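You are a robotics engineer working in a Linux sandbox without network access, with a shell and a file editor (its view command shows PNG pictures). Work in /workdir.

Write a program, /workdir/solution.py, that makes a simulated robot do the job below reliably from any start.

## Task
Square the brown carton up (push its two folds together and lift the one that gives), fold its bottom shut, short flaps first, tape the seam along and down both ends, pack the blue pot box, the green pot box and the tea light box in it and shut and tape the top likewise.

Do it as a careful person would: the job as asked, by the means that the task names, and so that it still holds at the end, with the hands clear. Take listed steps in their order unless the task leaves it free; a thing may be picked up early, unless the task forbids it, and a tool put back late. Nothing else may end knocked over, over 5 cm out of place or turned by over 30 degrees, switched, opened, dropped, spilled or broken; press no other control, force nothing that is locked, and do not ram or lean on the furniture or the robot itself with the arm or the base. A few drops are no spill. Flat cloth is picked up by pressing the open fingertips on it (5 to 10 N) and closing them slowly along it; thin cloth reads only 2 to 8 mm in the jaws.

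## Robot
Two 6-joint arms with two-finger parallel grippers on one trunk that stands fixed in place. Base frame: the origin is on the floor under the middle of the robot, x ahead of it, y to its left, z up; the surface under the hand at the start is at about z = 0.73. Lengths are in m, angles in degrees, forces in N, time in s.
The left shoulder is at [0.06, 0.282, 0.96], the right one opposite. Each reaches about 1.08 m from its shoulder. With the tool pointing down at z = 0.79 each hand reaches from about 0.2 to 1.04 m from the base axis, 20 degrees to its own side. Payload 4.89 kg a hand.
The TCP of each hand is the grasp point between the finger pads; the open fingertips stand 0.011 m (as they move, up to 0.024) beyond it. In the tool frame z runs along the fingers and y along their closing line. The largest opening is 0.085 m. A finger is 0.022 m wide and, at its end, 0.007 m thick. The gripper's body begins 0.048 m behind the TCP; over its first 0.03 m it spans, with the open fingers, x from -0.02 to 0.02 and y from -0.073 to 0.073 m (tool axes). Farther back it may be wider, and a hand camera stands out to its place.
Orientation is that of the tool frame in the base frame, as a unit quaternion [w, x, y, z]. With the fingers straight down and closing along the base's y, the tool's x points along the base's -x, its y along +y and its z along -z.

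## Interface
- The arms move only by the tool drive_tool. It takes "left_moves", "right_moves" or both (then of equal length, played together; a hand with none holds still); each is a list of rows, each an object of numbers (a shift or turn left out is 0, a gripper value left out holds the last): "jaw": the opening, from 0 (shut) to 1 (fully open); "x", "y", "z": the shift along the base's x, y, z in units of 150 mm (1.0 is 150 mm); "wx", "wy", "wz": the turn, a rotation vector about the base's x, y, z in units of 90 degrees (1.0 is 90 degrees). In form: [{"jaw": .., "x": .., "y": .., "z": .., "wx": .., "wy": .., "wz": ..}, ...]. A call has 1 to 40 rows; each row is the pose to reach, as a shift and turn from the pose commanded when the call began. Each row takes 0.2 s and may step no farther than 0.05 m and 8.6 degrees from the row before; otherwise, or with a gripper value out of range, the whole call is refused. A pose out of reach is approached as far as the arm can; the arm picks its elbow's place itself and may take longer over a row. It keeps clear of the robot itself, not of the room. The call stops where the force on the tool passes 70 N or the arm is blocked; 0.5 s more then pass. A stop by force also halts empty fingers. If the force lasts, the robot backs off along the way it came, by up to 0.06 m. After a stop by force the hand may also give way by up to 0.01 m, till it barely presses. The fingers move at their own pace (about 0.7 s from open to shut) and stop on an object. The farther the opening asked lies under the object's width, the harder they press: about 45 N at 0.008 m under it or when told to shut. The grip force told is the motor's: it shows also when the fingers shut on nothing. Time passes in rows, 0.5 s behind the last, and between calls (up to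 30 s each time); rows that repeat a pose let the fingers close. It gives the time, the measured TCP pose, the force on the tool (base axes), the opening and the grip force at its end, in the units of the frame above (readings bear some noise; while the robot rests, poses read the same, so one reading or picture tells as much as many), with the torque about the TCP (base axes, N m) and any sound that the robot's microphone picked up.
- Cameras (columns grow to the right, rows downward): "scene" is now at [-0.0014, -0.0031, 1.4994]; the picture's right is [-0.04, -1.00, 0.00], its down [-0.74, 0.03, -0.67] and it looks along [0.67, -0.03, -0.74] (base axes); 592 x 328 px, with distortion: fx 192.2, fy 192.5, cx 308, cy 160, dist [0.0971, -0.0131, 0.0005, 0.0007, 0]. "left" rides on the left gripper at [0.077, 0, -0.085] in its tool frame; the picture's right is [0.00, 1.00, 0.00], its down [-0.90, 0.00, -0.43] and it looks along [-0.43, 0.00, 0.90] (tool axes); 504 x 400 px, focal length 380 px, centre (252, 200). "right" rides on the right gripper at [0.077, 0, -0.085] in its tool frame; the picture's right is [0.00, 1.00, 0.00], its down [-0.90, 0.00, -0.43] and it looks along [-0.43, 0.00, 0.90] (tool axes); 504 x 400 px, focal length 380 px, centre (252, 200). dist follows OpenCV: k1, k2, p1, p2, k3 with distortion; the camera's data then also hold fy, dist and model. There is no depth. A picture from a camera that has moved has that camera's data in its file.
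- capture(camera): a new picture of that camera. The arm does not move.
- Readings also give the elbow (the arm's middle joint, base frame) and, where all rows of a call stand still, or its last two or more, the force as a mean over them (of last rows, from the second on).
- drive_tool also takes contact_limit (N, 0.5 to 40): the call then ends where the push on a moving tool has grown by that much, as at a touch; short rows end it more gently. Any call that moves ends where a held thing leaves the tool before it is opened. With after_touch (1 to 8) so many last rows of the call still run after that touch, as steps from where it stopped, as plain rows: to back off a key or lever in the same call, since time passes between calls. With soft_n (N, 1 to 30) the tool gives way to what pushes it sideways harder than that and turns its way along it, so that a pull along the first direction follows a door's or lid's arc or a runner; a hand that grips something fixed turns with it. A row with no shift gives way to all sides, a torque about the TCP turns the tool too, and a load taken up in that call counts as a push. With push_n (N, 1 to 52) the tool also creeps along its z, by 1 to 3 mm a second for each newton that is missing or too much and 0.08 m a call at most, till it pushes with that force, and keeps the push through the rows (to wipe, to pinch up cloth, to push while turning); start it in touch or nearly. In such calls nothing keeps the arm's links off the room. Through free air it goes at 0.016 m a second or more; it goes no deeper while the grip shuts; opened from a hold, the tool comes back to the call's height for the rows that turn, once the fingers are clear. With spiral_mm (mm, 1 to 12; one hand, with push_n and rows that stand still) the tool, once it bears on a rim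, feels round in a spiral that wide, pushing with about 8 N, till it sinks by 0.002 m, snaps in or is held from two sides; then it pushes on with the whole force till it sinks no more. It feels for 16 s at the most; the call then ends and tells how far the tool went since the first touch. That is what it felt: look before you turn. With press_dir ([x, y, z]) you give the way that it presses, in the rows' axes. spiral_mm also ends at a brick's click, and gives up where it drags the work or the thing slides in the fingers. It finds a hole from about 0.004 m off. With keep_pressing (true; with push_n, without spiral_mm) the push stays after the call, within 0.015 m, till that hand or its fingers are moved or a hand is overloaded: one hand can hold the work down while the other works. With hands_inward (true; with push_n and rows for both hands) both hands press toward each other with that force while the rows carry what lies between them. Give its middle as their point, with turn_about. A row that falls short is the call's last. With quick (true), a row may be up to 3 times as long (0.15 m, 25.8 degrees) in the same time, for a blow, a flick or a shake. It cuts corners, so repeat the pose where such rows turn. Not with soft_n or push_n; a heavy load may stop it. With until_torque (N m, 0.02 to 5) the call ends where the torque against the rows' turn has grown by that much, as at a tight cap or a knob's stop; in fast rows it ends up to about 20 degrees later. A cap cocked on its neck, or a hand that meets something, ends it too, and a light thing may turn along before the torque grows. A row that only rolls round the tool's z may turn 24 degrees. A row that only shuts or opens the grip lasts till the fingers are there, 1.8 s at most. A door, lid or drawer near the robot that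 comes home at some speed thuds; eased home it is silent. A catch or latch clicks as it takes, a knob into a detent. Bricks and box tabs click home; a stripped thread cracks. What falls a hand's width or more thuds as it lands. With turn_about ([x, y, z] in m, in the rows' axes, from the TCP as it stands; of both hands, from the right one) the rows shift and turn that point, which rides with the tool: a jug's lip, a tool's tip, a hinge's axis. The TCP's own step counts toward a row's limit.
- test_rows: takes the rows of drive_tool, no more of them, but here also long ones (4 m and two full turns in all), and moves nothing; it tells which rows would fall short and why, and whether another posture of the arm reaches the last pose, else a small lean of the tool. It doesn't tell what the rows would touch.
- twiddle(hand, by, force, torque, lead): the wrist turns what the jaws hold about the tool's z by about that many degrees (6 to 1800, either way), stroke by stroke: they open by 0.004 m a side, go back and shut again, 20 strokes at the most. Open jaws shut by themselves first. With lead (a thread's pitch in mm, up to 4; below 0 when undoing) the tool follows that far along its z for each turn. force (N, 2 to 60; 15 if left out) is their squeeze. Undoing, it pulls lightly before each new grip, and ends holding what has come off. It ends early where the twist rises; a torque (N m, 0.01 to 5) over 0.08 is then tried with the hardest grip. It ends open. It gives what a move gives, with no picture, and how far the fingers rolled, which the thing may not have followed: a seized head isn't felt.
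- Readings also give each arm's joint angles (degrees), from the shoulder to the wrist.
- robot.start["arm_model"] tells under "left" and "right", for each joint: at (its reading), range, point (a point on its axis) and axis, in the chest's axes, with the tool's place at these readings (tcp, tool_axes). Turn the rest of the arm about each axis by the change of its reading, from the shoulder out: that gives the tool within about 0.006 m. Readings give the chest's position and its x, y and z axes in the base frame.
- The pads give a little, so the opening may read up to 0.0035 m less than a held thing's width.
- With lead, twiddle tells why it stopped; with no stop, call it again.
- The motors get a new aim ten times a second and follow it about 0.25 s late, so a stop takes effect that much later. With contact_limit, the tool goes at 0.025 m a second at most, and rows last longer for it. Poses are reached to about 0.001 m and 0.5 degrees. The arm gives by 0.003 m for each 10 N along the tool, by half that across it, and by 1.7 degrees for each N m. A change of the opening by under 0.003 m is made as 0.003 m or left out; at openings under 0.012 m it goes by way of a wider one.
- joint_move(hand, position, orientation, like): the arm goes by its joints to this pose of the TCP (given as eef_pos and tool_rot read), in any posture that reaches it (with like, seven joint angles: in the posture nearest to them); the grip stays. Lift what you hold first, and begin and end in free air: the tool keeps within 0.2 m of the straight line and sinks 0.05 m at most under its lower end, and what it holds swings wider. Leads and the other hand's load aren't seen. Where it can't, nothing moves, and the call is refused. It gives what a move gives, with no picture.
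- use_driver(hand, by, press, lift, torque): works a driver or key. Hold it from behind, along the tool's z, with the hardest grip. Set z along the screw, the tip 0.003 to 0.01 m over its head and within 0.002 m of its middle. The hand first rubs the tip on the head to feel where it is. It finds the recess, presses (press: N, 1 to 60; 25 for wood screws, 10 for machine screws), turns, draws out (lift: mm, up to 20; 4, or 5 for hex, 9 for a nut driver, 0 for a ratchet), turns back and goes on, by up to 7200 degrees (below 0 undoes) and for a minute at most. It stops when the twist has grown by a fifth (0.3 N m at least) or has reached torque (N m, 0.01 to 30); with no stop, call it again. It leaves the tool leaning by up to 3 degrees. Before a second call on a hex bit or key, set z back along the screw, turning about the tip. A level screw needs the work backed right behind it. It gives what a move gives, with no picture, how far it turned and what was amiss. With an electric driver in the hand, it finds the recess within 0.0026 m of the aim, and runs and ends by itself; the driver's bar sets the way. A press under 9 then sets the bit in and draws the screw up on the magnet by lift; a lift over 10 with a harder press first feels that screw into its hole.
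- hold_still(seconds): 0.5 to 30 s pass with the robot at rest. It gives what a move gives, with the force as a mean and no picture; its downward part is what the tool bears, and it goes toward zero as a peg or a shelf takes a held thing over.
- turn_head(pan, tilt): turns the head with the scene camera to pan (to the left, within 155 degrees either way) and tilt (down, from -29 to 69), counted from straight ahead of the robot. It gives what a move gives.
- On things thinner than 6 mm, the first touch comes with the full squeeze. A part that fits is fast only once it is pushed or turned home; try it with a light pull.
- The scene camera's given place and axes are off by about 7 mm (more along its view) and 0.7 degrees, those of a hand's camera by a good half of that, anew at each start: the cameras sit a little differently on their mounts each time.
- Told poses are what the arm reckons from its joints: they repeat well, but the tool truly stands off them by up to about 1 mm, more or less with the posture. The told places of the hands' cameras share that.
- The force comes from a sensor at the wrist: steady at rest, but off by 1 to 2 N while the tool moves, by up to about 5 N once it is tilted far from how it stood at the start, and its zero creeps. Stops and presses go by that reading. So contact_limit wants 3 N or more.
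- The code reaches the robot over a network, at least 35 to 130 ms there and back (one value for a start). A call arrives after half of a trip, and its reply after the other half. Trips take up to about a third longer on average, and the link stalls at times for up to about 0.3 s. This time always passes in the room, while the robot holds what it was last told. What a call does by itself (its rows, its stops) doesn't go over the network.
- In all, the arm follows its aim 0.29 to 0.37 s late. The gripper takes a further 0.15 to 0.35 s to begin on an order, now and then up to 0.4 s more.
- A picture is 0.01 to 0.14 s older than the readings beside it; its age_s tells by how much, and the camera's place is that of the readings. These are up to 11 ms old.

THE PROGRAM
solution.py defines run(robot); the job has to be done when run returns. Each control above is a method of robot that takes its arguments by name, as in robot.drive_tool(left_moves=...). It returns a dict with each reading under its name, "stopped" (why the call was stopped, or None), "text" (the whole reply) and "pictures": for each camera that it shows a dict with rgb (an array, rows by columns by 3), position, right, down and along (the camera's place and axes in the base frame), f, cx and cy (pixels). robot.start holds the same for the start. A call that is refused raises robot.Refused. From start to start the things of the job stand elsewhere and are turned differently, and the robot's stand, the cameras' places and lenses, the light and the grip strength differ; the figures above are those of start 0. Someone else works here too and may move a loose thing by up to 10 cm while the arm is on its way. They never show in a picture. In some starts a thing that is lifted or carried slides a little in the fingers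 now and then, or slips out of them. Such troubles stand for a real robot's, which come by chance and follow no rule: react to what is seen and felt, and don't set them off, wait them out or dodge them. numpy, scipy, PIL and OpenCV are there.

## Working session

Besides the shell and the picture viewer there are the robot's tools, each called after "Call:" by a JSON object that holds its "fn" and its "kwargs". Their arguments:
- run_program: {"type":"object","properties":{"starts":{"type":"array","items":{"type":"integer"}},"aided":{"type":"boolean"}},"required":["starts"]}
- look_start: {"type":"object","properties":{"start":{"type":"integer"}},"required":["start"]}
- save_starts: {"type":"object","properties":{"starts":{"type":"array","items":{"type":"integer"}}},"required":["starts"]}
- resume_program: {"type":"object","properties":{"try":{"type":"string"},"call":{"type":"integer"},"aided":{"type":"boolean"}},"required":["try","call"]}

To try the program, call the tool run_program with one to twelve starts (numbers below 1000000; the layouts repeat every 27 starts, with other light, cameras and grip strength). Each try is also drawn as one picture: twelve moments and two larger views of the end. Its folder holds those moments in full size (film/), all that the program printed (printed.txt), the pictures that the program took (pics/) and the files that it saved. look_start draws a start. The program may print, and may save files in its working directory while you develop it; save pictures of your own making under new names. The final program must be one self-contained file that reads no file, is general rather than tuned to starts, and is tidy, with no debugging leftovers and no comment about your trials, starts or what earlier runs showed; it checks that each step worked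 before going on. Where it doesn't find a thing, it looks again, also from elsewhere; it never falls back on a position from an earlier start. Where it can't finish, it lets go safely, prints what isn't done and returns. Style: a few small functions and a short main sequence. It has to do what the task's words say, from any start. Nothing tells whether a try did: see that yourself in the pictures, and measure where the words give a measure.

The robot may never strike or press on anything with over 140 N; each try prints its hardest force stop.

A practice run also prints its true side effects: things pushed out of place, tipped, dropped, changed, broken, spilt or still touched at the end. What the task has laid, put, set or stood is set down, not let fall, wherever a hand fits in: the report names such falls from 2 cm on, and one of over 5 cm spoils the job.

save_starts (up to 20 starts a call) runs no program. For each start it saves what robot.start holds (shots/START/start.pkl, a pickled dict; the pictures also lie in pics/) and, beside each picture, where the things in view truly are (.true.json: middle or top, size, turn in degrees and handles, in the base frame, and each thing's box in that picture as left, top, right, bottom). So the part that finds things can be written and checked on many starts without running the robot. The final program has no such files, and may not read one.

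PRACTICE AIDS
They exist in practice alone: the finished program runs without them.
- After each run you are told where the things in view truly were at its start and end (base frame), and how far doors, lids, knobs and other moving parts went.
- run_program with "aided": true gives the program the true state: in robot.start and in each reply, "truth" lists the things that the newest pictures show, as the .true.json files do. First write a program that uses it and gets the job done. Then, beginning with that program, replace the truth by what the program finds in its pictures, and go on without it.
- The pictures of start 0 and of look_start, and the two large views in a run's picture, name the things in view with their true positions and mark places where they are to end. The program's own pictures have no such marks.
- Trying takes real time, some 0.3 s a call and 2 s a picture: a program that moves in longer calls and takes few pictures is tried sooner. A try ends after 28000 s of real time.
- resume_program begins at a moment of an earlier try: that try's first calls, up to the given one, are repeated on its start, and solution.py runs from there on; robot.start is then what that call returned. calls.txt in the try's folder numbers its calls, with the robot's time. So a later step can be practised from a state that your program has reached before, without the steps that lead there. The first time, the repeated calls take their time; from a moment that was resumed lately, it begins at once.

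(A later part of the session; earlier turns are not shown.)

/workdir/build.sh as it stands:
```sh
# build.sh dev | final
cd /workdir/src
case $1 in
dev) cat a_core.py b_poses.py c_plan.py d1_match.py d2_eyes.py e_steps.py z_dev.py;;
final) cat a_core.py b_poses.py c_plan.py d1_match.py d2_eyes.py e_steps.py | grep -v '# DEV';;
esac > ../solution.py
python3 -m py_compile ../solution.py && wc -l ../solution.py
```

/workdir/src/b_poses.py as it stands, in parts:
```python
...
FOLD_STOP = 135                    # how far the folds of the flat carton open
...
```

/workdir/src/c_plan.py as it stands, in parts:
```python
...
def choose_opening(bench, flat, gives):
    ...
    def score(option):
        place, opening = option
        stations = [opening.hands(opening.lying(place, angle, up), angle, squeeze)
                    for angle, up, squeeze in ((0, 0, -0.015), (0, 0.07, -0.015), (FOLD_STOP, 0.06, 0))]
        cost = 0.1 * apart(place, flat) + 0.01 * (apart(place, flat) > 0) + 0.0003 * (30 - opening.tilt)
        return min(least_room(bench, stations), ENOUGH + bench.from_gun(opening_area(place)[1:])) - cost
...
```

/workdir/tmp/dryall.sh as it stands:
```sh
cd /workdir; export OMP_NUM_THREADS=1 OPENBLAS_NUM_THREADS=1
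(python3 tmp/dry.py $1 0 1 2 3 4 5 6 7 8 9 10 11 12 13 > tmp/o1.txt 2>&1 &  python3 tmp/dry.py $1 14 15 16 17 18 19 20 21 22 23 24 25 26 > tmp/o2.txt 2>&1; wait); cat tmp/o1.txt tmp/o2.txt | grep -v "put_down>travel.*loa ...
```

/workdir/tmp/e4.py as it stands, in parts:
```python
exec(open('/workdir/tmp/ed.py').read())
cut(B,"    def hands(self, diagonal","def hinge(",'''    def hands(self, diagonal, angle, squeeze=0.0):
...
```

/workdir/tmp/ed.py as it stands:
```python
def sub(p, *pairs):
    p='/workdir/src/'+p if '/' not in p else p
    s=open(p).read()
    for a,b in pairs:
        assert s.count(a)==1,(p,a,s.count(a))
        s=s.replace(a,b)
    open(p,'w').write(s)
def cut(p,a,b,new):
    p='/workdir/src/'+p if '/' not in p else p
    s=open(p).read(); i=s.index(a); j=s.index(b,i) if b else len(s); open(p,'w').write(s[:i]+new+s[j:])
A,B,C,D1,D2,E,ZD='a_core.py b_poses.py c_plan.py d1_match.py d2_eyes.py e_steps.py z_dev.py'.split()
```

```bash
cd /workdir; export OMP_NUM_THREADS=1; python3 tmp/contacts.py '052_*' | grep -v "n19:1"
```

```text
052_start126
   n16:0   a  2.5  L x -0.5 depth  0.6 along  -6 skew  -2 tilt  30  R x  0.1 depth  7.9 along   2 skew  -0 tilt -30  low -0.2 F 38
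   n16:16  a 32.6  L x -0.4 depth  1.2 along  -6 skew  -1 tilt  30  R x  0.7 depth  6.8 along   1 skew  -1 tilt -30  low -0.5 F 7
   n39:11  a 57.7  L x -1.1 depth  0.9 along  -6 skew  -2 tilt  30  R x  1.2 depth 12.4 along   4 skew  -1 tilt -30  low 0.5 F 5
   n39:31  a109.9  L x -0.9 depth -0.4 along  -5 skew  -2 tilt  31  R x  1.3 depth 15.3 along   5 skew  -2 tilt -30  low 0.0 F 2
   n39:39  a129.9  L x -1.1 depth -0.4 along  -5 skew  -2 tilt  32  R x  0.7 depth 15.5 along   5 skew  -3 tilt -31  low 1.2 F 3
   n16:0   a135.0  L x -1.9 depth  0.5 along  -5 skew  -2 tilt  32  R x  0.6 depth 16.2 along   5 skew  -2 tilt -31  low 1.2 F 17
   n16:1   a135.0  L x -0.8 depth  1.8 along  -6 skew  -2 tilt  32  R x  0.4 depth 16.0 along   6 skew  -2 tilt -31  low 62.5 F 15
   n16:16  a135.0  L x -1.1 depth  1.5 along  -6 skew  -2 tilt  33  R x -0.4 depth 14.4 along   5 skew  -3 tilt -31  low 255.0 F 19
   n19:0   a135.0  L x -1.3 depth  1.4 along  -6 skew  -2 tilt  31  R x -0.3 depth 14.7 along   5 skew  -2 tilt -30  low 121.2 F 20
052_start127
   n16:0   a  2.2  L x -0.0 depth  0.5 along  -2 skew  -2 tilt  30  R x -0.3 depth  7.5 along   2 skew   0 tilt -30  low 0.3 F 38
   n16:16  a 32.7  L x -0.7 depth  0.6 along  -2 skew  -1 tilt  30  R x  1.1 depth  6.7 along   2 skew  -0 tilt -30  low 0.0 F 8
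   n39:11  a 57.7  L x -1.1 depth  1.2 along  -3 skew  -0 tilt  30  R x  1.5 depth 10.5 along   3 skew  -0 tilt -30  low 0.5 F 6
   n39:31  a110.0  L x -1.4 depth -0.4 along  -2 skew  -0 tilt  31  R x  0.6 depth 13.6 along   5 skew  -1 tilt -30  low 0.3 F 2
   n39:39  a130.0  L x -0.4 depth -0.6 along  -2 skew  -0 tilt  31  R x  1.5 depth 13.5 along   5 skew  -1 tilt -30  low 0.5 F 2
   n16:0   a135.0  L x -1.3 depth  0.2 along  -2 skew  -1 tilt  31  R x -0.0 depth 13.2 along   5 skew  -0 tilt -30  low 0.0 F 17
   n16:1   a135.0  L x -1.7 depth  0.6 along  -2 skew  -1 tilt  31  R x  0.1 depth 13.5 along   5 skew  -1 tilt -30  low 62.5 F 16
   n16:16  a135.0  L x -1.3 depth  0.6 along  -3 skew  -1 tilt  31  R x  0.5 depth 12.8 along   5 skew  -1 tilt -30  low 258.8 F 19
   n19:0   a135.0  L x -1.0 depth  0.8 along  -3 skew   0 tilt  30  R x  0.7 depth 12.3 along   5 skew   0 tilt -30  low 121.3 F 18
052_start133
   n16:0   a  2.0  L x -0.0 depth  2.5 along   0 skew  -1 tilt  30  R x -0.4 depth  8.2 along   3 skew   1 tilt -30  low 1.0 F 33
   n16:16  a 32.8  L x -0.2 depth  3.1 along  -0 skew  -0 tilt  30  R x  1.1 depth  6.8 along   1 skew  -0 tilt -30  low -0.7 F 7
   n39:11  a 57.3  L x  0.0 depth  2.2 along   0 skew  -0 tilt  30  R x  1.7 depth 10.8 along   4 skew   0 tilt -30  low 0.0 F 6
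   n39:31  a110.4  L x  1.0 depth  2.7 along  -0 skew   0 tilt  30  R x  1.4 depth 14.4 along   5 skew   0 tilt -30  low 1.3 F 2
   n39:39  a130.6  L x  0.6 depth  1.2 along   1 skew   1 tilt  30  R x  1.2 depth 14.8 along   5 skew   0 tilt -31  low 1.2 F 2
   n16:0   a135.0  L x -1.0 depth  1.5 along   1 skew  -0 tilt  31  R x  0.3 depth 14.6 along   5 skew   0 tilt -31  low 0.5 F 19
   n16:1   a135.0  L x -0.3 depth  1.8 along   1 skew  -0 tilt  31  R x  0.9 depth 13.9 along   6 skew   0 tilt -31  low 62.5 F 15
   n16:16  a135.0  L x -0.3 depth  2.1 along  -0 skew  -0 tilt  31  R x  0.8 depth 14.3 along   6 skew   0 tilt -31  low 259.0 F 17
   n19:0   a135.0  L x -0.3 depth  2.3 along  -0 skew  -0 tilt  30  R x  1.0 depth 14.5 along   6 skew   0 tilt -30  low 121.0 F 18
052_start82
   n16:0   a  2.6  L x -1.3 depth  1.4 along  -6 skew  -1 tilt  20  R x -0.2 depth  6.8 along   3 skew   0 tilt -20  low 0.0 F 37
   n16:16  a 32.6  L x -0.7 depth  2.0 along  -6 skew  -1 tilt  20  R x  0.4 depth  7.1 along   2 skew  -1 tilt -20  low 0.3 F 6
   n39:11  a 57.2  L x -0.9 depth  1.9 along  -6 skew  -1 tilt  20  R x  0.3 depth  9.4 along   3 skew  -1 tilt -20  low -0.7 F 5
   n39:31  a109.4  L x -2.0 depth  0.1 along  -7 skew  -1 tilt  20  R x  1.0 depth 13.5 along   4 skew  -1 tilt -20  low 0.5 F 2
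   n39:39  a129.4  L x -1.2 depth -0.2 along  -6 skew  -1 tilt  21  R x  1.2 depth 12.7 along   4 skew  -2 tilt -20  low 1.0 F 2
   n16:0   a135.0  L x -2.2 depth  0.7 along  -6 skew  -2 tilt  21  R x -0.2 depth 13.4 along   5 skew  -2 tilt -20  low -0.5 F 16
   n16:1   a135.0  L x -2.3 depth  0.9 along  -7 skew  -2 tilt  21  R x -0.4 depth 13.4 along   4 skew  -1 tilt -19  low 61.5 F 17
   n16:16  a135.0  L x -2.0 depth  2.1 along  -8 skew  -3 tilt  21  R x -0.2 depth 14.5 along   6 skew  -2 tilt -20  low 253.5 F 17
   n19:0   a135.0  L x -2.0 depth  1.5 along  -7 skew  -2 tilt  20  R x  0.6 depth 13.8 along   6 skew  -1 tilt -19  low 121.5 F 17
```

```bash
cd /workdir
bash build.sh dev; bash tmp/dryall.sh | grep -v "load-knuckle\|route" | awk '/^start/{if(n)print "   ^ " $0; n=0; next}{print; n=1}'
```

```text
1670 ../solution.py
      square_up>open_wide (-0.0, 'right w1 block1')
   ^ start 26 calls 339 pics 44 sim 663 s cpu 22 
```

```bash
cd /workdir; export OMP_NUM_THREADS=1 OPENBLAS_NUM_THREADS=1; python3 - <<'E'
exec(open('/workdir/tmp/ed.py').read())
sub(C,("((0, 0, -0.015), (0, 0.07, -0.015), (FOLD_STOP, 0.06, 0))","((0, 0, -0.015), (0, 0.07, -0.015), (45, 0, 0), (90, 0, 0), (FOLD_STOP, 0.06, 0))"))
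E
bash build.sh dev; cat tmp/dry.py | head -90; python3 tmp/dry.py 26
```

```text
1670 ../solution.py
"""kinematic dry run: ideal robot, ideal eyes; reports tight places"""
import sys,traceback; sys.path.insert(0,'/workdir/tmp')
import load; from load import *
load.NEAR,load.FAR=0.03,0.11; exec(open('/workdir/src/e_steps.py').read(),load.__dict__)
import pickle
class Fake:
    Refused=RuntimeError
    def __init__(s,n):
        s.start=pickle.load(open(f'/workdir/shots/{n}/start.pkl','rb')); s.n=n; s.last={k:v for k,v in s.start.items() if k!='pictures'}; s.calls=0; s.t=0; s.worst={}; s.pics=0
        s.T={h:pose(s.last[h+'_eef_pos'],Rotation.from_quat(np.roll(s.last[h+'_tool_rot'],-1)).as_matrix()) for h in HANDS}; s.job=None
    def drive_tool(s,contact_limit=None,**kw):
        s.calls+=1; T0=dict(s.T); n=len(next(iter(kw.values()))); s.t+=0.2*n+0.7; assert n<=40
        st=[f.name for f in traceback.extract_stack()]; tag='>'.join(x for x in st[st.index('run')+1:-1] if x not in('glide','slide','swing','persist','_drive','<lambda>'))
        for k in range(n):
            for h in HANDS:
                if h+'_moves' not in kw: continue
                r=kw[h+'_moves'][k]; T=pose(T0[h][:3,3]+0.15*np.array([r['x'],r['y'],r['z']]),Rotation.from_rotvec(np.radians([r['wx'],r['wy'],r['wz']])*90).as_matrix()@T0[h][:3,:3])
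                assert apart(T,s.T[h])<0.05 and norm(rotvec(T,s.T[h]))<8.6,(tag,apart(T,s.T[h]),norm(rotvec(T,s.T[h])))
                jump=abs(joints(h,T)-joints(h,s.T[h])).max()
                if jump>30: s.worst[tag+' JUMP']=(-jump,h)
                s.T[h]=T
                if 'jaw' in r: s.last[h+'_grip_width']=max(r['jaw']*0.085+0.003,0.022)
            b=s.job.bench
            if b:
                w=why(angles(s.T),b.blocks('travel' in tag),{h:l for h,l in b.loads.items() if 'travel' in tag or 'roll' in tag or '_tape' in tag},'travel' in tag,[h for h in HANDS if h+'_moves' in kw])
                s.worst[tag]=min(s.worst.get(tag,(9,'')),w)
        for h in HANDS: s.last[h+'_eef_pos']=s.T[h][:3,3]; s.last[h+'_tool_rot']=np.roll(Rotation.from_matrix(s.T[h][:3,:3]).as_quat(),1); s.last[h+'_grip_force']=8
        return dict(s.last,stopped=None,text='heard: rip\nheard: snap')
class Eyes:
    def __init__(s,robot,arms): s.r=robot
    def glance(s): b=world(s.r.n); return Bench(b.board,b.leaflet)
    def survey(s,bench): vars(bench).update(vars(world(s.r.n))); return []
    def find(s,shape,guess,hands,reach,bench): s.r.pics+=len(hands); return guess
    def held(s,name,hand): s.r.pics+=1; return GRIPS[name]
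MOVE=np.eye(4)
def world(n):
    b=bench_of(n); M=pose(b.board[:3,3])@MOVE@pose(-b.board[:3,3])
    b.board,b.leaflet,b.carton=M@b.board,M@b.leaflet,M@b.carton@turn(Z,90-90*GIVES); b.lying={k:M@T for k,T in b.lying.items()}; return b
load.facing=lambda frame,d: frame if frame[:3,0]@d>0 else frame@turn(Z,180)
zs=open('/workdir/src/z_dev.py').read(); exec(zs[zs.index('def inspect_ends'):zs.index('def carton_state')],load.__dict__); Fake.capture=lambda s,camera:None
load.Eyes=Eyes; GIVES=1
def feel(s,station,values,along,newtons,**o):
    k=int(len(values)*0.55); s.glide([station(values[0])]*3)
    for v in values[1:k+1]: s.glide([station(v)]*3)
    return values[k]
load.Arms.feel=feel
def rot(s,up,*places):
    for a,p in places: s.roll((a,0.009,p))
    return 0.0105
load.Job.roll_on_top=rot
init=load.Job.__init__
def init2(s,robot): init(s,robot); robot.job=s
load.Job.__init__=init2
r0=load.route
def route2(bench,start,goal):
    t=time.time(); w=r0(bench,start,goal); t=time.time()-t
    L=sum(max(abs(a[h]-b[h]).max() for h in goal) for a,b in zip(w,w[1:])); L0=max(abs(start[h]-goal[h]).max() for h in goal)
    P=[(h,a[h]+(b[h]-a[h])*u) for a,b in zip(w,w[1:]) for h in goal for u in np.linspace(0,1,12)]; top=max(arm_points(h,q)[0][2,3] for h,q in P)
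    if t>4 or L>1.5*L0+20 or top>1.35: print('      route',[f.name for f in traceback.extract_stack()][-5:-2],'%.1f s'%t,len(w),round(L),round(L0),'top %.2f'%top,'elbow %.0f'%min(q[2] for h,q in P))
    return w
load.route=route2
for a in sys.argv[1:]:
    if a=='mirror': GIVES=-1; continue
    if ',' in a: x,y,w=map(float,a.split(',')); MOVE=shift(x,y)@turn(Z,w); continue
    r=Fake(int(a)); t0=time.time(); err=''
    try: load.run(r)
    except Exception as e: err=' TROUBLE %s at %s'%(e,[f.name for f in traceback.extract_tb(e.__traceback__)][2:])
    print('start',a,'calls',r.calls,'pics',r.pics,'sim %.0f s'%r.t,'cpu %.0f'%(time.time()-t0),err)
    for k,v in r.worst.items():
        if v[0]<0.008: print('     ',k,v)
start 26 calls 339 pics 44 sim 664 s cpu 15 
      tape>start_tape>rot>roll (0.006, 'load-knuckle')
      pack>carry>put_down>travel (0.002, 'right load block7')
```

```bash
cd /workdir; bash build.sh dev
```

```text
1670 ../solution.py
```

Call:
{"fn": "run_program", "kwargs": {"starts": [135,136,137,138,139,140,141,142,143,144,145,146], "aided": true}}

```text
start 135: the program ran to its end; ended at 948 s after 443 calls; force stops 0; side effects: none; picture: runs/053_start135/film.png
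truly, at the start (base frame, m): blue pot box middle [0.669, -0.038, 0.763], turned -82.0 degrees; brown carton inside top [0.841, 0.204, 0.815], turned -137.0 degrees; green pot box middle [0.496, -0.116, 0.763], turned 81.0 degrees; tea light box middle [0.515, -0.004, 0.76], turned -51.0 degrees; brown carton back bottom flap middle [0.71, 0.14, 0.753], turned to 0.0 degrees (shut 90.0, open 0.0); brown carton right bottom flap middle [0.69, 0.116, 0.746], turned to -0.0 degrees (shut 90.0, open 0.0); brown carton right wall middle [0.746, 0.056, 0.746], turned to 2.0 degrees (shut 90.0, open 0.0); brown carton front bottom flap middle [0.812, 0.235, 0.744], turned to 0.0 degrees (shut 90.0, open 0.0); brown carton left bottom flap middle [0.837, 0.253, 0.75], turned to 0.0 degrees (shut 90.0, open 0.0); brown carton right top flap middle [0.803, -0.004, 0.746], turned to -0.0 degrees (shut 90.0, open 0.0); brown carton back wall middle [0.768, 0.077, 0.753], turned to 178.0 degrees (shut 90.0, open 0.0); brown carton back top flap middle [0.827, 0.013, 0.753], turned to 0.0 degrees (shut 90.0, open 0.0)
truly, at the end (base frame, m): brown carton middle [0.643, -0.019, 0.794], turned -135.0 degrees
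truly, parts that move: brown carton back bottom flap turns from 90 (shut) to 0 (open) degrees: 0 at the start, 0 to 90.8 on the way, 90.3 at the end; brown carton right bottom flap turns from 90 (shut) to 0 (open) degrees: -0 at the start, -0 to 172 on the way, 99.2 at the end; brown carton right wall turns from 90 (shut) to 0 (open) degrees: 2 at the start, 2 to 135 on the way, 88.4 at the end; brown carton front bottom flap turns from 90 (shut) to 0 (open) degrees: 0 at the start, 0 to 91 on the way, 90.2 at the end; brown carton left bottom flap turns from 90 (shut) to 0 (open) degrees: 0 at the start, 0 to 172 on the way, 95.6 at the end; brown carton right top flap turns from 90 (shut) to 0 (open) degrees: -0 at the start, -0 to 172 on the way, 102.2 at the end; brown carton back wall turns from 90 (shut) to 0 (open) degrees: 178 at the start, 45 to 178 on the way, 91.6 at the end; brown carton back top flap turns from 90 (shut) to 0 (open) degrees: 0 at the start, -97.2 to 90.9 on the way, 90.9 at the end

start 136: the program ran to its end; ended at 530 s after 238 calls; force stops 0; side effects: none; picture: runs/053_start136/film.png
truly, at the start (base frame, m): blue pot box middle [0.371, 0.186, 0.763], turned 11.0 degrees; brown carton inside top [0.346, 0.483, 0.815], turned -86.0 degrees; green pot box middle [0.427, 0.103, 0.763], turned -118.0 degrees; tea light box middle [0.267, 0.111, 0.76], turned 95.0 degrees; brown carton left top flap middle [0.471, 0.521, 0.75], turned to 0.0 degrees (shut 90.0, open 0.0); brown carton left wall middle [0.388, 0.516, 0.75], turned to 2.0 degrees (shut 90.0, open 0.0); brown carton front top flap middle [0.477, 0.492, 0.744], turned to 0.0 degrees (shut 90.0, open 0.0); packing board middle [0.422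, 0.474, 0.736], turned -90.0 degrees; brown carton left bottom flap middle [0.306, 0.51, 0.75], turned to 0.0 degrees (shut 90.0, open 0.0); red tape gun middle [0.42, 0.777, 0.771], turned -5.0 degrees; brown carton back top flap middle [0.486, 0.352, 0.753], turned to 0.0 degrees (shut 90.0, open 0.0); brown carton back wall middle [0.4, 0.346, 0.753], turned to 178.0 degrees (shut 90.0, open 0.0); brown carton back bottom flap middle [0.314, 0.34, 0.753], turned to 0.0 degrees (shut 90.0, open 0.0); carton leaflet middle [0.766, 0.366, 0.863], turned -86.0 degrees
truly, at the end (base frame, m): brown carton middle [0.539, 0.122, 0.887], turned -120.0 degrees; blue pot box middle [0.628, 0.305, 0.751], turned 0.0 degrees; green pot box middle [0.627, 0.385, 0.751], turned -90.0 degrees; tea light box middle [0.332, 0.685, 0.76], turned -180.0 degrees; packing board middle [0.422, 0.474, 0.736], turned -90.0 degrees; brown carton left top flap middle [0.515, 0.248, 0.815], turned to 1.3 degrees (shut 90.0, open 0.0); brown carton front top flap middle [0.463, 0.165, 0.888], turned to -0.5 degrees (shut 90.0, open 0.0); brown carton left wall middle [0.587, 0.208, 0.815], turned to 87.2 degrees (shut 90.0, open 0.0); carton leaflet middle [0.766, 0.366, 0.863], turned -86.0 degrees; brown carton back top flap middle [0.46, 0.159, 0.745], turned to 1.3 degrees (shut 90.0, open 0.0); red tape gun middle [0.419, 0.778, 0.771], turned -5.0 degrees; brown carton right top flap middle [0.415, 0.072, 0.816], turned to 0.7 degrees (shut 90.0, open 0.0)
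truly, parts that move: brown carton left top flap turns from 90 (shut) to 0 (open) degrees: 0 at the start, 0 to 5.6 on the way, 1.3 at the end; brown carton left wall turns from 90 (shut) to 0 (open) degrees: 2 at the start, 2 to 135 on the way, 87.2 at the end; brown carton front top flap turns from 90 (shut) to 0 (open) degrees: 0 at the start, -0.8 to 0.8 on the way, -0.5 at the end; brown carton left bottom flap turns from 90 (shut) to 0 (open) degrees: 0 at the start, 0 to 172 on the way, 103.6 at the end; brown carton back top flap turns from 90 (shut) to 0 (open) degrees: 0 at the start, 0 to 2.2 on the way, 1.3 at the end; brown carton back wall turns from 90 (shut) to 0 (open) degrees: 178 at the start, 45 to 178 on the way, 92.8 at the end; brown carton back bottom flap turns from 90 (shut) to 0 (open) degrees: 0 at the start, 0 to 90.7 on the way, 90.7 at the end; brown carton right wall turns from 90 (shut) to 0 (open) degrees: 2 at the start, 2 to 135 on the way, 87.2 at the end
Stopped: out of reach, approached as far as the arm can: row 1 (row 1: the arm would meet the robot's body; short by 0.018 m and 6.0 degrees). Not done: turn the carton over, spread the long flaps, pack the blue pot box, pack the green pot box, pack the tea light box, fold the short flaps of the top, fold the long flaps of the top, tape the seam of the top, take the hands away.
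232:stop; 233:stop; 234:stop; 234:out of reach, approached as far as the arm can: row 1 (row 1: the arm would meet the robot's body; short by 0.018 m and 6.0 degrees)

start 137: the program ran to its end; ended at 828 s after 365 calls; force stops 0; side effects: none; picture: runs/053_start137/film.png
truly, at the start (base frame, m): blue pot box middle [0.318, -0.167, 0.763], turned -73.0 degrees; brown carton inside top [0.689, 0.099, 0.815], turned -135.0 degrees; green pot box middle [0.525, -0.389, 0.761], turned 82.0 degrees; tea light box middle [0.465, -0.235, 0.76], turned 55.0 degrees; brown carton back bottom flap middle [0.56, 0.03, 0.753], turned to 0.0 degrees (shut 90.0, open 0.0); brown carton front bottom flap middle [0.659, 0.129, 0.744], turned to 0.0 degrees (shut 90.0, open 0.0); brown carton left bottom flap middle [0.683, 0.147, 0.75], turned to 0.0 degrees (shut 90.0, open 0.0); brown carton back wall middle [0.621, -0.031, 0.753], turned to 178.0 degrees (shut 90.0, open 0.0); brown carton right top flap middle [0.658, -0.111, 0.746], turned to -0.0 degrees (shut 90.0, open 0.0); brown carton right wall middle [0.6, -0.052, 0.746], turned to 2.0 degrees (shut 90.0, open 0.0); packing board middle [0.678, 0.011, 0.736], turned -135.0 degrees; brown carton left wall middle [0.741, 0.089, 0.75], turned to 2.0 degrees (shut 90.0, open 0.0); brown carton back top flap middle [0.682, -0.092, 0.753], turned to 0.0 degrees (shut 90.0, open 0.0); carton leaflet middle [0.857, -0.318, 0.863], turned -131.0 degrees; brown carton front top flap middle [0.781, 0.007, 0.744], turned to 0.0 degrees (shut 90.0, open 0.0); brown carton left top flap middle [0.8, 0.031, 0.75], turned to 0.0 degrees (shut 90.0, open 0.0)
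truly, at the end (base frame, m): brown carton middle [0.642, -0.015, 0.794], turned -132.0 degrees
truly, parts that move: brown carton back bottom flap turns from 90 (shut) to 0 (open) degrees: 0 at the start, 0 to 90.7 on the way, 90.1 at the end; brown carton front bottom flap turns from 90 (shut) to 0 (open) degrees: 0 at the start, 0 to 90.6 on the way, 90.1 at the end; brown carton left bottom flap turns from 90 (shut) to 0 (open) degrees: 0 at the start, 0 to 172 on the way, 97.4 at the end; brown carton back wall turns from 90 (shut) to 0 (open) degrees: 178 at the start, 45 to 178 on the way, 92.6 at the end; brown carton right top flap turns from 90 (shut) to 0 (open) degrees: -0 at the start, -0 to 172 on the way, 101 at the end; brown carton right wall turns from 90 (shut) to 0 (open) degrees: 2 at the start, 2 to 135 on the way, 87.4 at the end; brown carton left wall turns from 90 (shut) to 0 (open) degrees: 2 at the start, 2 to 135 on the way, 87.4 at the end; brown carton back top flap turns from 90 (shut) to 0 (open) degrees: 0 at the start, -100.2 to 90.7 on the way, 90.6 at the end
blue pot box

start 138: the program ran to its end; ended at 809 s after 357 calls; force stops 0; side effects: none; picture: runs/053_start138/film.png
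truly, at the start (base frame, m): blue pot box middle [0.474, -0.048, 0.763], turned 34.0 degrees; brown carton inside top [0.704, 0.24, 0.815], turned -131.0 degrees; green pot box middle [0.565, -0.076, 0.763], turned 114.0 degrees; tea light box middle [0.376, 0.053, 0.76], turned 167.0 degrees; brown carton right top flap middle [0.688, 0.029, 0.746], turned to -0.0 degrees (shut 90.0, open 0.0); brown carton left bottom flap middle [0.695, 0.288, 0.75], turned to 0.0 degrees (shut 90.0, open 0.0); brown carton right wall middle [0.626, 0.082, 0.746], turned to 2.0 degrees (shut 90.0, open 0.0); brown carton front bottom flap middle [0.672, 0.268, 0.744], turned to 0.0 degrees (shut 90.0, open 0.0); brown carton back top flap middle [0.711, 0.049, 0.753], turned to 0.0 degrees (shut 90.0, open 0.0); brown carton back wall middle [0.646, 0.105, 0.753], turned to 178.0 degrees (shut 90.0, open 0.0); brown carton right bottom flap middle [0.564, 0.137, 0.746], turned to -0.0 degrees (shut 90.0, open 0.0); brown carton back bottom flap middle [0.58, 0.162, 0.753], turned to 0.0 degrees (shut 90.0, open 0.0); brown carton left wall middle [0.757, 0.234, 0.75], turned to 2.0 degrees (shut 90.0, open 0.0); red tape gun middle [0.873, 0.369, 0.771], turned -50.0 degrees; packing board middle [0.659, 0.155, 0.736], turned -135.0 degrees; carton leaflet middle [0.913, -0.074, 0.863], turned -148.0 degrees
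truly, at the end (base frame, m): brown carton middle [0.596, 0.109, 0.794], turned -136.0 degrees; brown carton back top flap middle [0.519, 0.185, 0.844], turned to 91.3 degrees (shut 90.0, open 0.0); brown carton back wall middle [0.494, 0.211, 0.794], turned to 91.1 degrees (shut 90.0, open 0.0); brown carton left top flap middle [0.593, 0.206, 0.834], turned to 101.3 degrees (shut 90.0, open 0.0); brown carton left wall middle [0.618, 0.231, 0.794], turned to 88.9 degrees (shut 90.0, open 0.0); brown carton front top flap middle [0.571, 0.135, 0.844], turned to 90.9 degrees (shut 90.0, open 0.0); brown carton right top flap middle [0.496, 0.113, 0.83], turned to 107.8 degrees (shut 90.0, open 0.0); brown carton back bottom flap middle [0.519, 0.185, 0.744], turned to 90.3 degrees (shut 90.0, open 0.0); brown carton right wall middle [0.471, 0.09, 0.794], turned to 88.9 degrees (shut 90.0, open 0.0)
truly, parts that move: brown carton right top flap turns from 90 (shut) to 0 (open) degrees: -0 at the start, -0 to 172 on the way, 107.8 at the end; brown carton left bottom flap turns from 90 (shut) to 0 (open) degrees: 0 at the start, 0 to 172 on the way, 100 at the end; brown carton right wall turns from 90 (shut) to 0 (open) degrees: 2 at the start, 2 to 135 on the way, 88.9 at the end; brown carton front bottom flap turns from 90 (shut) to 0 (open) degrees: 0 at the start, 0 to 91.1 on the way, 90.4 at the end; brown carton back top flap turns from 90 (shut) to 0 (open) degrees: 0 at the start, -100.3 to 91.3 on the way, 91.3 at the end; brown carton back wall turns from 90 (shut) to 0 (open) degrees: 178 at the start, 45 to 178 on the way, 91.1 at the end; brown carton right bottom flap turns from 90 (shut) to 0 (open) degrees: -0 at the start, -0 to 172 on the way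, 95.9 at the end; brown carton back bottom flap turns from 90 (shut) to 0 (open) degrees: 0 at the start, 0 to 90.8 on the way, 90.3 at the end

start 139: the program ran to its end; ended at 901 s after 380 calls; force stops 0; side effects: none; picture: runs/053_start139/film.png
truly, at the start (base frame, m): blue pot box middle [0.505, -0.244, 0.763], turned -149.0 degrees; brown carton inside top [0.59, 0.202, 0.815], turned -131.0 degrees; green pot box middle [0.302, 0.008, 0.763], turned 87.0 degrees; tea light box middle [0.371, -0.048, 0.76], turned 59.0 degrees; carton leaflet middle [0.842, -0.158, 0.863], turned -138.0 degrees; brown carton left bottom flap middle [0.581, 0.249, 0.75], turned to 0.0 degrees (shut 90.0, open 0.0); brown carton front bottom flap middle [0.559, 0.229, 0.744], turned to 0.0 degrees (shut 90.0, open 0.0); brown carton left wall middle [0.644, 0.195, 0.75], turned to 2.0 degrees (shut 90.0, open 0.0); brown carton back bottom flap middle [0.467, 0.123, 0.753], turned to 0.0 degrees (shut 90.0, open 0.0); brown carton back top flap middle [0.597, 0.01, 0.753], turned to 0.0 degrees (shut 90.0, open 0.0); brown carton back wall middle [0.532, 0.067, 0.753], turned to 178.0 degrees (shut 90.0, open 0.0); packing board middle [0.631, 0.116, 0.736], turned -135.0 degrees; brown carton left top flap middle [0.706, 0.141, 0.75], turned to 0.0 degrees (shut 90.0, open 0.0); brown carton front top flap middle [0.689, 0.116, 0.744], turned to 0.0 degrees (shut 90.0, open 0.0)
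truly, at the end (base frame, m): brown carton middle [0.634, 0.075, 0.794], turned -135.0 degrees; brown carton back top flap middle [0.556, 0.151, 0.844], turned to 91.2 degrees (shut 90.0, open 0.0); brown carton back wall middle [0.531, 0.176, 0.794], turned to 90.6 degrees (shut 90.0, open 0.0); brown carton left top flap middle [0.63, 0.173, 0.834], turned to 102.2 degrees (shut 90.0, open 0.0); brown carton left wall middle [0.654, 0.198, 0.794], turned to 89.4 degrees (shut 90.0, open 0.0); brown carton front top flap middle [0.608, 0.101, 0.844], turned to 91.0 degrees (shut 90.0, open 0.0); brown carton right top flap middle [0.534, 0.078, 0.832], turned to 105.2 degrees (shut 90.0, open 0.0); brown carton back bottom flap middle [0.556, 0.151, 0.744], turned to 90.5 degrees (shut 90.0, open 0.0)
truly, parts that move: brown carton left bottom flap turns from 90 (shut) to 0 (open) degrees: 0 at the start, 0 to 172 on the way, 98.6 at the end; brown carton front bottom flap turns from 90 (shut) to 0 (open) degrees: 0 at the start, 0 to 91.3 on the way, 90.5 at the end; brown carton left wall turns from 90 (shut) to 0 (open) degrees: 2 at the start, 2 to 135 on the way, 89.4 at the end; brown carton back bottom flap turns from 90 (shut) to 0 (open) degrees: 0 at the start, 0 to 91.1 on the way, 90.5 at the end; brown carton back top flap turns from 90 (shut) to 0 (open) degrees: 0 at the start, -98.1 to 91.3 on the way, 91.2 at the end; brown carton back wall turns from 90 (shut) to 0 (open) degrees: 178 at the start, 45 to 178 on the way, 90.6 at the end; brown carton left top flap turns from 90 (shut) to 0 (open) degrees: 0 at the start, 0 to 172 on the way, 102.2 at the end; brown carton front top flap turns from 90 (shut) to 0 (open) degrees: 0 at the start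, -97.2 to 91.1 on the way, 91 at the end

start 140: the program ran to its end; ended at 911 s after 405 calls; force stops 0; side effects: none; picture: runs/053_start140/film.png
truly, at the start (base frame, m): blue pot box middle [0.583, -0.203, 0.76], turned -168.0 degrees; brown carton inside top [0.69, 0.192, 0.815], turned -162.0 degrees; green pot box middle [0.412, -0.153, 0.763], turned 19.0 degrees; tea light box middle [0.368, -0.011, 0.76], turned -153.0 degrees; brown carton right top flap middle [0.569, 0.018, 0.746], turned to -0.0 degrees (shut 90.0, open 0.0); brown carton back top flap middle [0.598, 0.023, 0.753], turned to 0.0 degrees (shut 90.0, open 0.0); brown carton left bottom flap middle [0.707, 0.237, 0.75], turned to 0.0 degrees (shut 90.0, open 0.0); brown carton front bottom flap middle [0.677, 0.231, 0.744], turned to 0.0 degrees (shut 90.0, open 0.0); red tape gun middle [0.854, 0.325, 0.771], turned -50.0 degrees; carton leaflet middle [0.841, -0.177, 0.863], turned -139.0 degrees; brown carton right wall middle [0.542, 0.096, 0.746], turned to 2.0 degrees (shut 90.0, open 0.0); brown carton back wall middle [0.571, 0.105, 0.753], turned to 178.0 degrees (shut 90.0, open 0.0); brown carton back bottom flap middle [0.544, 0.187, 0.753], turned to 0.0 degrees (shut 90.0, open 0.0); brown carton left wall middle [0.733, 0.159, 0.75], turned to 2.0 degrees (shut 90.0, open 0.0); packing board middle [0.64, 0.109, 0.736], turned -135.0 degrees; brown carton front top flap middle [0.731, 0.067, 0.744], turned to 0.0 degrees (shut 90.0, open 0.0)
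truly, at the end (base frame, m): brown carton middle [0.656, 0.069, 0.794], turned -133.0 degrees; brown carton back top flap middle [0.573, 0.139, 0.845], turned to 90.7 degrees (shut 90.0, open 0.0); brown carton back wall middle [0.547, 0.163, 0.794], turned to 92.3 degrees (shut 90.0, open 0.0); brown carton left top flap middle [0.648, 0.164, 0.834], turned to 101.5 degrees (shut 90.0, open 0.0); brown carton left wall middle [0.671, 0.191, 0.794], turned to 87.7 degrees (shut 90.0, open 0.0); brown carton front top flap middle [0.63, 0.094, 0.845], turned to 90.7 degrees (shut 90.0, open 0.0)
truly, parts that move: brown carton right top flap turns from 90 (shut) to 0 (open) degrees: -0 at the start, -0 to 172 on the way, 100.9 at the end; brown carton back top flap turns from 90 (shut) to 0 (open) degrees: 0 at the start, -98.8 to 90.7 on the way, 90.7 at the end; brown carton left bottom flap turns from 90 (shut) to 0 (open) degrees: 0 at the start, 0 to 172 on the way, 95.6 at the end; brown carton front bottom flap turns from 90 (shut) to 0 (open) degrees: 0 at the start, 0 to 90.7 on the way, 90 at the end; brown carton right wall turns from 90 (shut) to 0 (open) degrees: 2 at the start, 2 to 135 on the way, 87.7 at the end; brown carton back wall turns from 90 (shut) to 0 (open) degrees: 178 at the start, 45 to 178 on the way, 92.3 at the end; brown carton back bottom flap turns from 90 (shut) to 0 (open) degrees: 0 at the start, 0 to 90.7 on the way, 90 at the end; brown carton left wall turns from 90 (shut) to 0 (open) degrees: 2 at the start, 2 to 135 on the way, 87.7 at the end
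78:the tape gun is not where it should be; 223:the green pot box is not where it should be; 235:the green pot box is not where it should be; 267:the tea light box is not where it should be

start 141: the program ran to its end; ended at 803 s after 347 calls; force stops 0; side effects: none; picture: runs/053_start141/film.png
truly, at the start (base frame, m): blue pot box middle [0.471, -0.124, 0.763], turned -71.0 degrees; brown carton inside top [0.64, 0.147, 0.815], turned -135.0 degrees; green pot box middle [0.4, -0.263, 0.763], turned 55.0 degrees; tea light box middle [0.272, -0.089, 0.76], turned 31.0 degrees; brown carton left bottom flap middle [0.634, 0.195, 0.75], turned to 0.0 degrees (shut 90.0, open 0.0); brown carton front bottom flap middle [0.61, 0.176, 0.744], turned to 0.0 degrees (shut 90.0, open 0.0); carton leaflet middle [0.843, -0.169, 0.863], turned -131.0 degrees; brown carton left wall middle [0.692, 0.137, 0.75], turned to 2.0 degrees (shut 90.0, open 0.0); brown carton back bottom flap middle [0.512, 0.076, 0.753], turned to 0.0 degrees (shut 90.0, open 0.0); packing board middle [0.629, 0.058, 0.736], turned -135.0 degrees; brown carton right top flap middle [0.611, -0.064, 0.746], turned to -0.0 degrees (shut 90.0, open 0.0); brown carton back wall middle [0.573, 0.016, 0.753], turned to 178.0 degrees (shut 90.0, open 0.0); brown carton left top flap middle [0.751, 0.079, 0.75], turned to 0.0 degrees (shut 90.0, open 0.0); brown carton back top flap middle [0.635, -0.045, 0.753], turned to 0.0 degrees (shut 90.0, open 0.0); brown carton front top flap middle [0.733, 0.055, 0.744], turned to 0.0 degrees (shut 90.0, open 0.0); red tape gun middle [0.842, 0.275, 0.771], turned -50.0 degrees
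truly, at the end (base frame, m): brown carton middle [0.645, 0.066, 0.794], turned -133.0 degrees; tea light box middle [0.59, 0.114, 0.806], turned -43.0 degrees; brown carton back top flap middle [0.556, 0.141, 0.868], turned to 50.3 degrees (shut 90.0, open 0.0); brown carton back wall middle [0.536, 0.159, 0.794], turned to 92.7 degrees (shut 90.0, open 0.0); brown carton left top flap middle [0.637, 0.16, 0.834], turned to 100.9 degrees (shut 90.0, open 0.0); brown carton left wall middle [0.66, 0.187, 0.794], turned to 87.3 degrees (shut 90.0, open 0.0); red tape gun middle [0.732, 0.337, 0.771], turned -41.0 degrees; brown carton front top flap middle [0.625, 0.085, 0.868], turned to 50.8 degrees (shut 90.0, open 0.0)
truly, parts that move: brown carton left bottom flap turns from 90 (shut) to 0 (open) degrees: 0 at the start, 0 to 172 on the way, 100.1 at the end; brown carton front bottom flap turns from 90 (shut) to 0 (open) degrees: 0 at the start, 0 to 90.7 on the way, 90.2 at the end; brown carton left wall turns from 90 (shut) to 0 (open) degrees: 2 at the start, 2 to 135 on the way, 87.3 at the end; brown carton back bottom flap turns from 90 (shut) to 0 (open) degrees: 0 at the start, 0 to 90.6 on the way, 90.2 at the end; brown carton right top flap turns from 90 (shut) to 0 (open) degrees: -0 at the start, -0 to 172 on the way, 100.9 at the end; brown carton back wall turns from 90 (shut) to 0 (open) degrees: 178 at the start, 45 to 178 on the way, 92.7 at the end; brown carton left top flap turns from 90 (shut) to 0 (open) degrees: 0 at the start, 0 to 172 on the way, 100.9 at the end; brown carton back top flap turns from 90 (shut) to 0 (open) degrees: 0 at the start, -98.6 to 90.7 on the way, 50.3 at the end
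Stopped: the tape gun is not where it should be. Not done: tape the seam of the top, take the hands away.
230:stop; 232:the green pot box is not where it should be; 319:the tape gun is not where it should be; 325:stop; 327:the tape gun is not where it should be; 333:stop; 335:the tape gun is not where it should be; 341:stop; 343:the tape gun is not where it should be

start 142: the program ran to its end; ended at 255 s after 101 calls; force stops 1, the hardest at 70 N; side effects: tape gun is still touched; picture: runs/053_start142/film.png
truly, at the start (base frame, m): brown carton middle [0.691, 0.139, 0.744], turned -154.0 degrees; blue pot box middle [0.423, -0.204, 0.763], turned -179.0 degrees; brown carton inside top [0.671, 0.179, 0.815], turned -154.0 degrees; green pot box middle [0.416, -0.078, 0.763], turned -149.0 degrees; tea light box middle [0.334, -0.032, 0.76], turned 22.0 degrees; brown carton left bottom flap middle [0.681, 0.227, 0.75], turned to 0.0 degrees (shut 90.0, open 0.0); brown carton front bottom flap middle [0.653, 0.217, 0.744], turned to 0.0 degrees (shut 90.0, open 0.0); red tape gun middle [0.853, 0.336, 0.771], turned -49.0 degrees; brown carton left wall middle [0.718, 0.153, 0.75], turned to 2.0 degrees (shut 90.0, open 0.0); brown carton back bottom flap middle [0.527, 0.155, 0.753], turned to 0.0 degrees (shut 90.0, open 0.0); brown carton right top flap middle [0.574, -0.009, 0.746], turned to -0.0 degrees (shut 90.0, open 0.0); brown carton back top flap middle [0.603, 0.0, 0.753], turned to 0.0 degrees (shut 90.0, open 0.0); packing board middle [0.642, 0.118, 0.736], turned -134.0 degrees; carton leaflet middle [0.826, -0.121, 0.863], turned -137.0 degrees; brown carton right wall middle [0.538, 0.065, 0.746], turned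 to 2.0 degrees (shut 90.0, open 0.0); brown carton back wall middle [0.565, 0.078, 0.753], turned to 178.0 degrees (shut 90.0, open 0.0)
truly, at the end (base frame, m): brown carton middle [0.497, 0.177, 0.863], turned -129.0 degrees; blue pot box middle [0.423, -0.204, 0.763], turned -179.0 degrees; brown carton inside top [0.552, 0.132, 0.908], turned -129.0 degrees; green pot box middle [0.416, -0.078, 0.763], turned -149.0 degrees; tea light box middle [0.335, -0.032, 0.76], turned 22.0 degrees; brown carton back bottom flap middle [0.581, 0.1, 0.935], turned to 53.4 degrees (shut 90.0, open 0.0); red tape gun middle [0.83, 0.361, 0.805], turned -50.0 degrees; brown carton left bottom flap middle [0.591, 0.182, 0.905], turned to 98.9 degrees (shut 90.0, open 0.0); brown carton front bottom flap middle [0.519, 0.159, 0.935], turned to 53.5 degrees (shut 90.0, open 0.0); brown carton left wall middle [0.615, 0.208, 0.863], turned to 87.2 degrees (shut 90.0, open 0.0); brown carton right bottom flap middle [0.509, 0.077, 0.902], turned to 102.7 degrees (shut 90.0, open 0.0); brown carton back wall middle [0.603, 0.081, 0.863], turned to 92.8 degrees (shut 90.0, open 0.0); brown carton right wall middle [0.486, 0.051, 0.863], turned to 87.2 degrees (shut 90.0, open 0.0); brown carton front top flap middle [0.497, 0.177, 0.777], turned to 0.4 degrees (shut 90.0, open 0.0); brown carton right top flap middle [0.485, 0.051, 0.781], turned to 0.0 degrees (shut 90.0, open 0.0); packing board middle [0.642, 0.118, 0.736], turned -134.0 degrees
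truly, parts that move: brown carton left bottom flap turns from 90 (shut) to 0 (open) degrees: 0 at the start, 0 to 172 on the way, 98.9 at the end; brown carton front bottom flap turns from 90 (shut) to 0 (open) degrees: 0 at the start, 0 to 90.8 on the way, 53.5 at the end; brown carton left wall turns from 90 (shut) to 0 (open) degrees: 2 at the start, 2 to 135 on the way, 87.2 at the end; brown carton back bottom flap turns from 90 (shut) to 0 (open) degrees: 0 at the start, 0 to 90.8 on the way, 53.4 at the end; brown carton right top flap turns from 90 (shut) to 0 (open) degrees: -0 at the start, -0 to -0 on the way, 0 at the end; brown carton back top flap turns from 90 (shut) to 0 (open) degrees: 0 at the start, -0.3 to 1.5 on the way, 1.4 at the end; brown carton right wall turns from 90 (shut) to 0 (open) degrees: 2 at the start, 2 to 135 on the way, 87.2 at the end; brown carton back wall turns from 90 (shut) to 0 (open) degrees: 178 at the start, 45 to 178 on the way, 92.8 at the end
Stopped: nothing was felt where something should be. Not done: tape the seam of the bottom, turn the carton over, spread the long flaps, pack the blue pot box, pack the green pot box, pack the tea light box, fold the short flaps of the top, fold the long flaps of the top, tape the seam of the top, take the hands away.
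80:stop; 82:no tape gun; 94:nothing was felt where something should be; 99:no tape gun; 100:stop; 100:stopped in row 3 (left hand): the force on the tool changed by as much as was asked; the commanded pose now lies on the row's line, as far along as the tool got

start 143: the program ran to its end; ended at 823 s after 372 calls; force stops 0; side effects: none; picture: runs/053_start143/film.png
truly, at the start (base frame, m): blue pot box middle [0.5, -0.238, 0.763], turned 87.0 degrees; brown carton inside top [0.645, 0.193, 0.815], turned -134.0 degrees; green pot box middle [0.332, -0.094, 0.763], turned -43.0 degrees; tea light box middle [0.338, 0.056, 0.756], turned 59.0 degrees; brown carton left bottom flap middle [0.639, 0.241, 0.75], turned to 0.0 degrees (shut 90.0, open 0.0); brown carton front bottom flap middle [0.615, 0.222, 0.744], turned to 0.0 degrees (shut 90.0, open 0.0); red tape gun middle [0.846, 0.324, 0.771], turned -49.0 degrees; brown carton left wall middle [0.698, 0.183, 0.75], turned to 2.0 degrees (shut 90.0, open 0.0); brown carton right top flap middle [0.618, -0.018, 0.746], turned to -0.0 degrees (shut 90.0, open 0.0); brown carton back top flap middle [0.642, 0.001, 0.753], turned to 0.0 degrees (shut 90.0, open 0.0); brown carton right wall middle [0.559, 0.04, 0.746], turned to 2.0 degrees (shut 90.0, open 0.0); brown carton back wall middle [0.58, 0.061, 0.753], turned to 178.0 degrees (shut 90.0, open 0.0); carton leaflet middle [0.828, -0.162, 0.863], turned -135.0 degrees; brown carton left top flap middle [0.758, 0.126, 0.75], turned to 0.0 degrees (shut 90.0, open 0.0); brown carton right bottom flap middle [0.5, 0.097, 0.746], turned to -0.0 degrees (shut 90.0, open 0.0); packing board middle [0.636, 0.105, 0.736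], turned -134.0 degrees
truly, at the end (base frame, m): brown carton middle [0.634, 0.104, 0.794], turned -133.0 degrees; brown carton back top flap middle [0.551, 0.174, 0.845], turned to 90.6 degrees (shut 90.0, open 0.0); brown carton back wall middle [0.525, 0.198, 0.794], turned to 92.6 degrees (shut 90.0, open 0.0); brown carton left top flap middle [0.627, 0.199, 0.835], turned to 100.6 degrees (shut 90.0, open 0.0); brown carton left wall middle [0.649, 0.226, 0.794], turned to 87.4 degrees (shut 90.0, open 0.0); brown carton front top flap middle [0.608, 0.129, 0.845], turned to 90.6 degrees (shut 90.0, open 0.0); brown carton right top flap middle [0.533, 0.104, 0.834], turned to 100.7 degrees (shut 90.0, open 0.0); brown carton back bottom flap middle [0.551, 0.174, 0.744], turned to 90.1 degrees (shut 90.0, open 0.0)
truly, parts that move: brown carton left bottom flap turns from 90 (shut) to 0 (open) degrees: 0 at the start, 0 to 172 on the way, 96 at the end; brown carton front bottom flap turns from 90 (shut) to 0 (open) degrees: 0 at the start, 0 to 90.6 on the way, 90.1 at the end; brown carton left wall turns from 90 (shut) to 0 (open) degrees: 2 at the start, 2 to 135 on the way, 87.4 at the end; brown carton right top flap turns from 90 (shut) to 0 (open) degrees: -0 at the start, -0 to 172 on the way, 100.7 at the end; brown carton back top flap turns from 90 (shut) to 0 (open) degrees: 0 at the start, -98 to 90.7 on the way, 90.6 at the end; brown carton right wall turns from 90 (shut) to 0 (open) degrees: 2 at the start, 2 to 135 on the way, 87.4 at the end; brown carton back wall turns from 90 (shut) to 0 (open) degrees: 178 at the start, 45 to 178 on the way, 92.6 at the end; brown carton left top flap turns from 90 (shut) to 0 (open) degrees: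 0 at the start, 0 to 172 on the way, 100.6 at the end
210:stop; 212:the green pot box is not where it should be

start 144: the program ran to its end; ended at 895 s after 403 calls; force stops 0; side effects: none; picture: runs/053_start144/film.png
truly, at the start (base frame, m): blue pot box middle [0.523, -0.052, 0.763], turned 35.0 degrees; brown carton inside top [0.67, 0.242, 0.815], turned -134.0 degrees; green pot box middle [0.61, -0.097, 0.763], turned 66.0 degrees; tea light box middle [0.461, -0.005, 0.76], turned -141.0 degrees; brown carton front bottom flap middle [0.64, 0.272, 0.744], turned to 0.0 degrees (shut 90.0, open 0.0); brown carton left bottom flap middle [0.664, 0.29, 0.75], turned to 0.0 degrees (shut 90.0, open 0.0); brown carton back bottom flap middle [0.542, 0.172, 0.753], turned to 0.0 degrees (shut 90.0, open 0.0); brown carton right top flap middle [0.642, 0.032, 0.746], turned to -0.0 degrees (shut 90.0, open 0.0); brown carton back top flap middle [0.666, 0.051, 0.753], turned to 0.0 degrees (shut 90.0, open 0.0); brown carton left wall middle [0.723, 0.233, 0.75], turned to 2.0 degrees (shut 90.0, open 0.0); brown carton right wall middle [0.583, 0.09, 0.746], turned to 2.0 degrees (shut 90.0, open 0.0); brown carton back wall middle [0.604, 0.111, 0.753], turned to 178.0 degrees (shut 90.0, open 0.0); packing board middle [0.66, 0.154, 0.736], turned -134.0 degrees; carton leaflet middle [0.899, -0.08, 0.863], turned -124.0 degrees; brown carton left top flap middle [0.782, 0.175, 0.75], turned to 0.0 degrees (shut 90.0, open 0.0); brown carton front top flap middle [0.764, 0.151, 0.744], turned to 0.0 degrees (shut 90.0, open 0.0)
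truly, at the end (base frame, m): brown carton middle [0.643, 0.076, 0.794], turned -133.0 degrees; brown carton back top flap middle [0.563, 0.149, 0.844], turned to 91.2 degrees (shut 90.0, open 0.0); brown carton back wall middle [0.537, 0.174, 0.794], turned to 90.7 degrees (shut 90.0, open 0.0); brown carton left top flap middle [0.636, 0.174, 0.834], turned to 101.0 degrees (shut 90.0, open 0.0); brown carton left wall middle [0.659, 0.199, 0.794], turned to 89.3 degrees (shut 90.0, open 0.0); brown carton front top flap middle [0.617, 0.101, 0.844], turned to 91.0 degrees (shut 90.0, open 0.0); brown carton right top flap middle [0.543, 0.076, 0.832], turned to 105.2 degrees (shut 90.0, open 0.0); brown carton back bottom flap middle [0.563, 0.149, 0.744], turned to 90.4 degrees (shut 90.0, open 0.0)
truly, parts that move: brown carton front bottom flap turns from 90 (shut) to 0 (open) degrees: 0 at the start, 0 to 91.2 on the way, 90.5 at the end; brown carton left bottom flap turns from 90 (shut) to 0 (open) degrees: 0 at the start, 0 to 172 on the way, 97.9 at the end; brown carton back bottom flap turns from 90 (shut) to 0 (open) degrees: 0 at the start, 0 to 91 on the way, 90.4 at the end; brown carton right top flap turns from 90 (shut) to 0 (open) degrees: -0 at the start, -0 to 172 on the way, 105.2 at the end; brown carton back top flap turns from 90 (shut) to 0 (open) degrees: 0 at the start, -98 to 91.2 on the way, 91.2 at the end; brown carton left wall turns from 90 (shut) to 0 (open) degrees: 2 at the start, 2 to 135 on the way, 89.3 at the end; brown carton right wall turns from 90 (shut) to 0 (open) degrees: 2 at the start, 2 to 135 on the way, 89.3 at the end; brown carton back wall turns from 90 (shut) to 0 (open) degrees: 178 at the start, 45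 to 178 on the way, 90.7 at the end

start 145: the program ran to its end; ended at 878 s after 408 calls; force stops 0; side effects: none; picture: runs/053_start145/film.png
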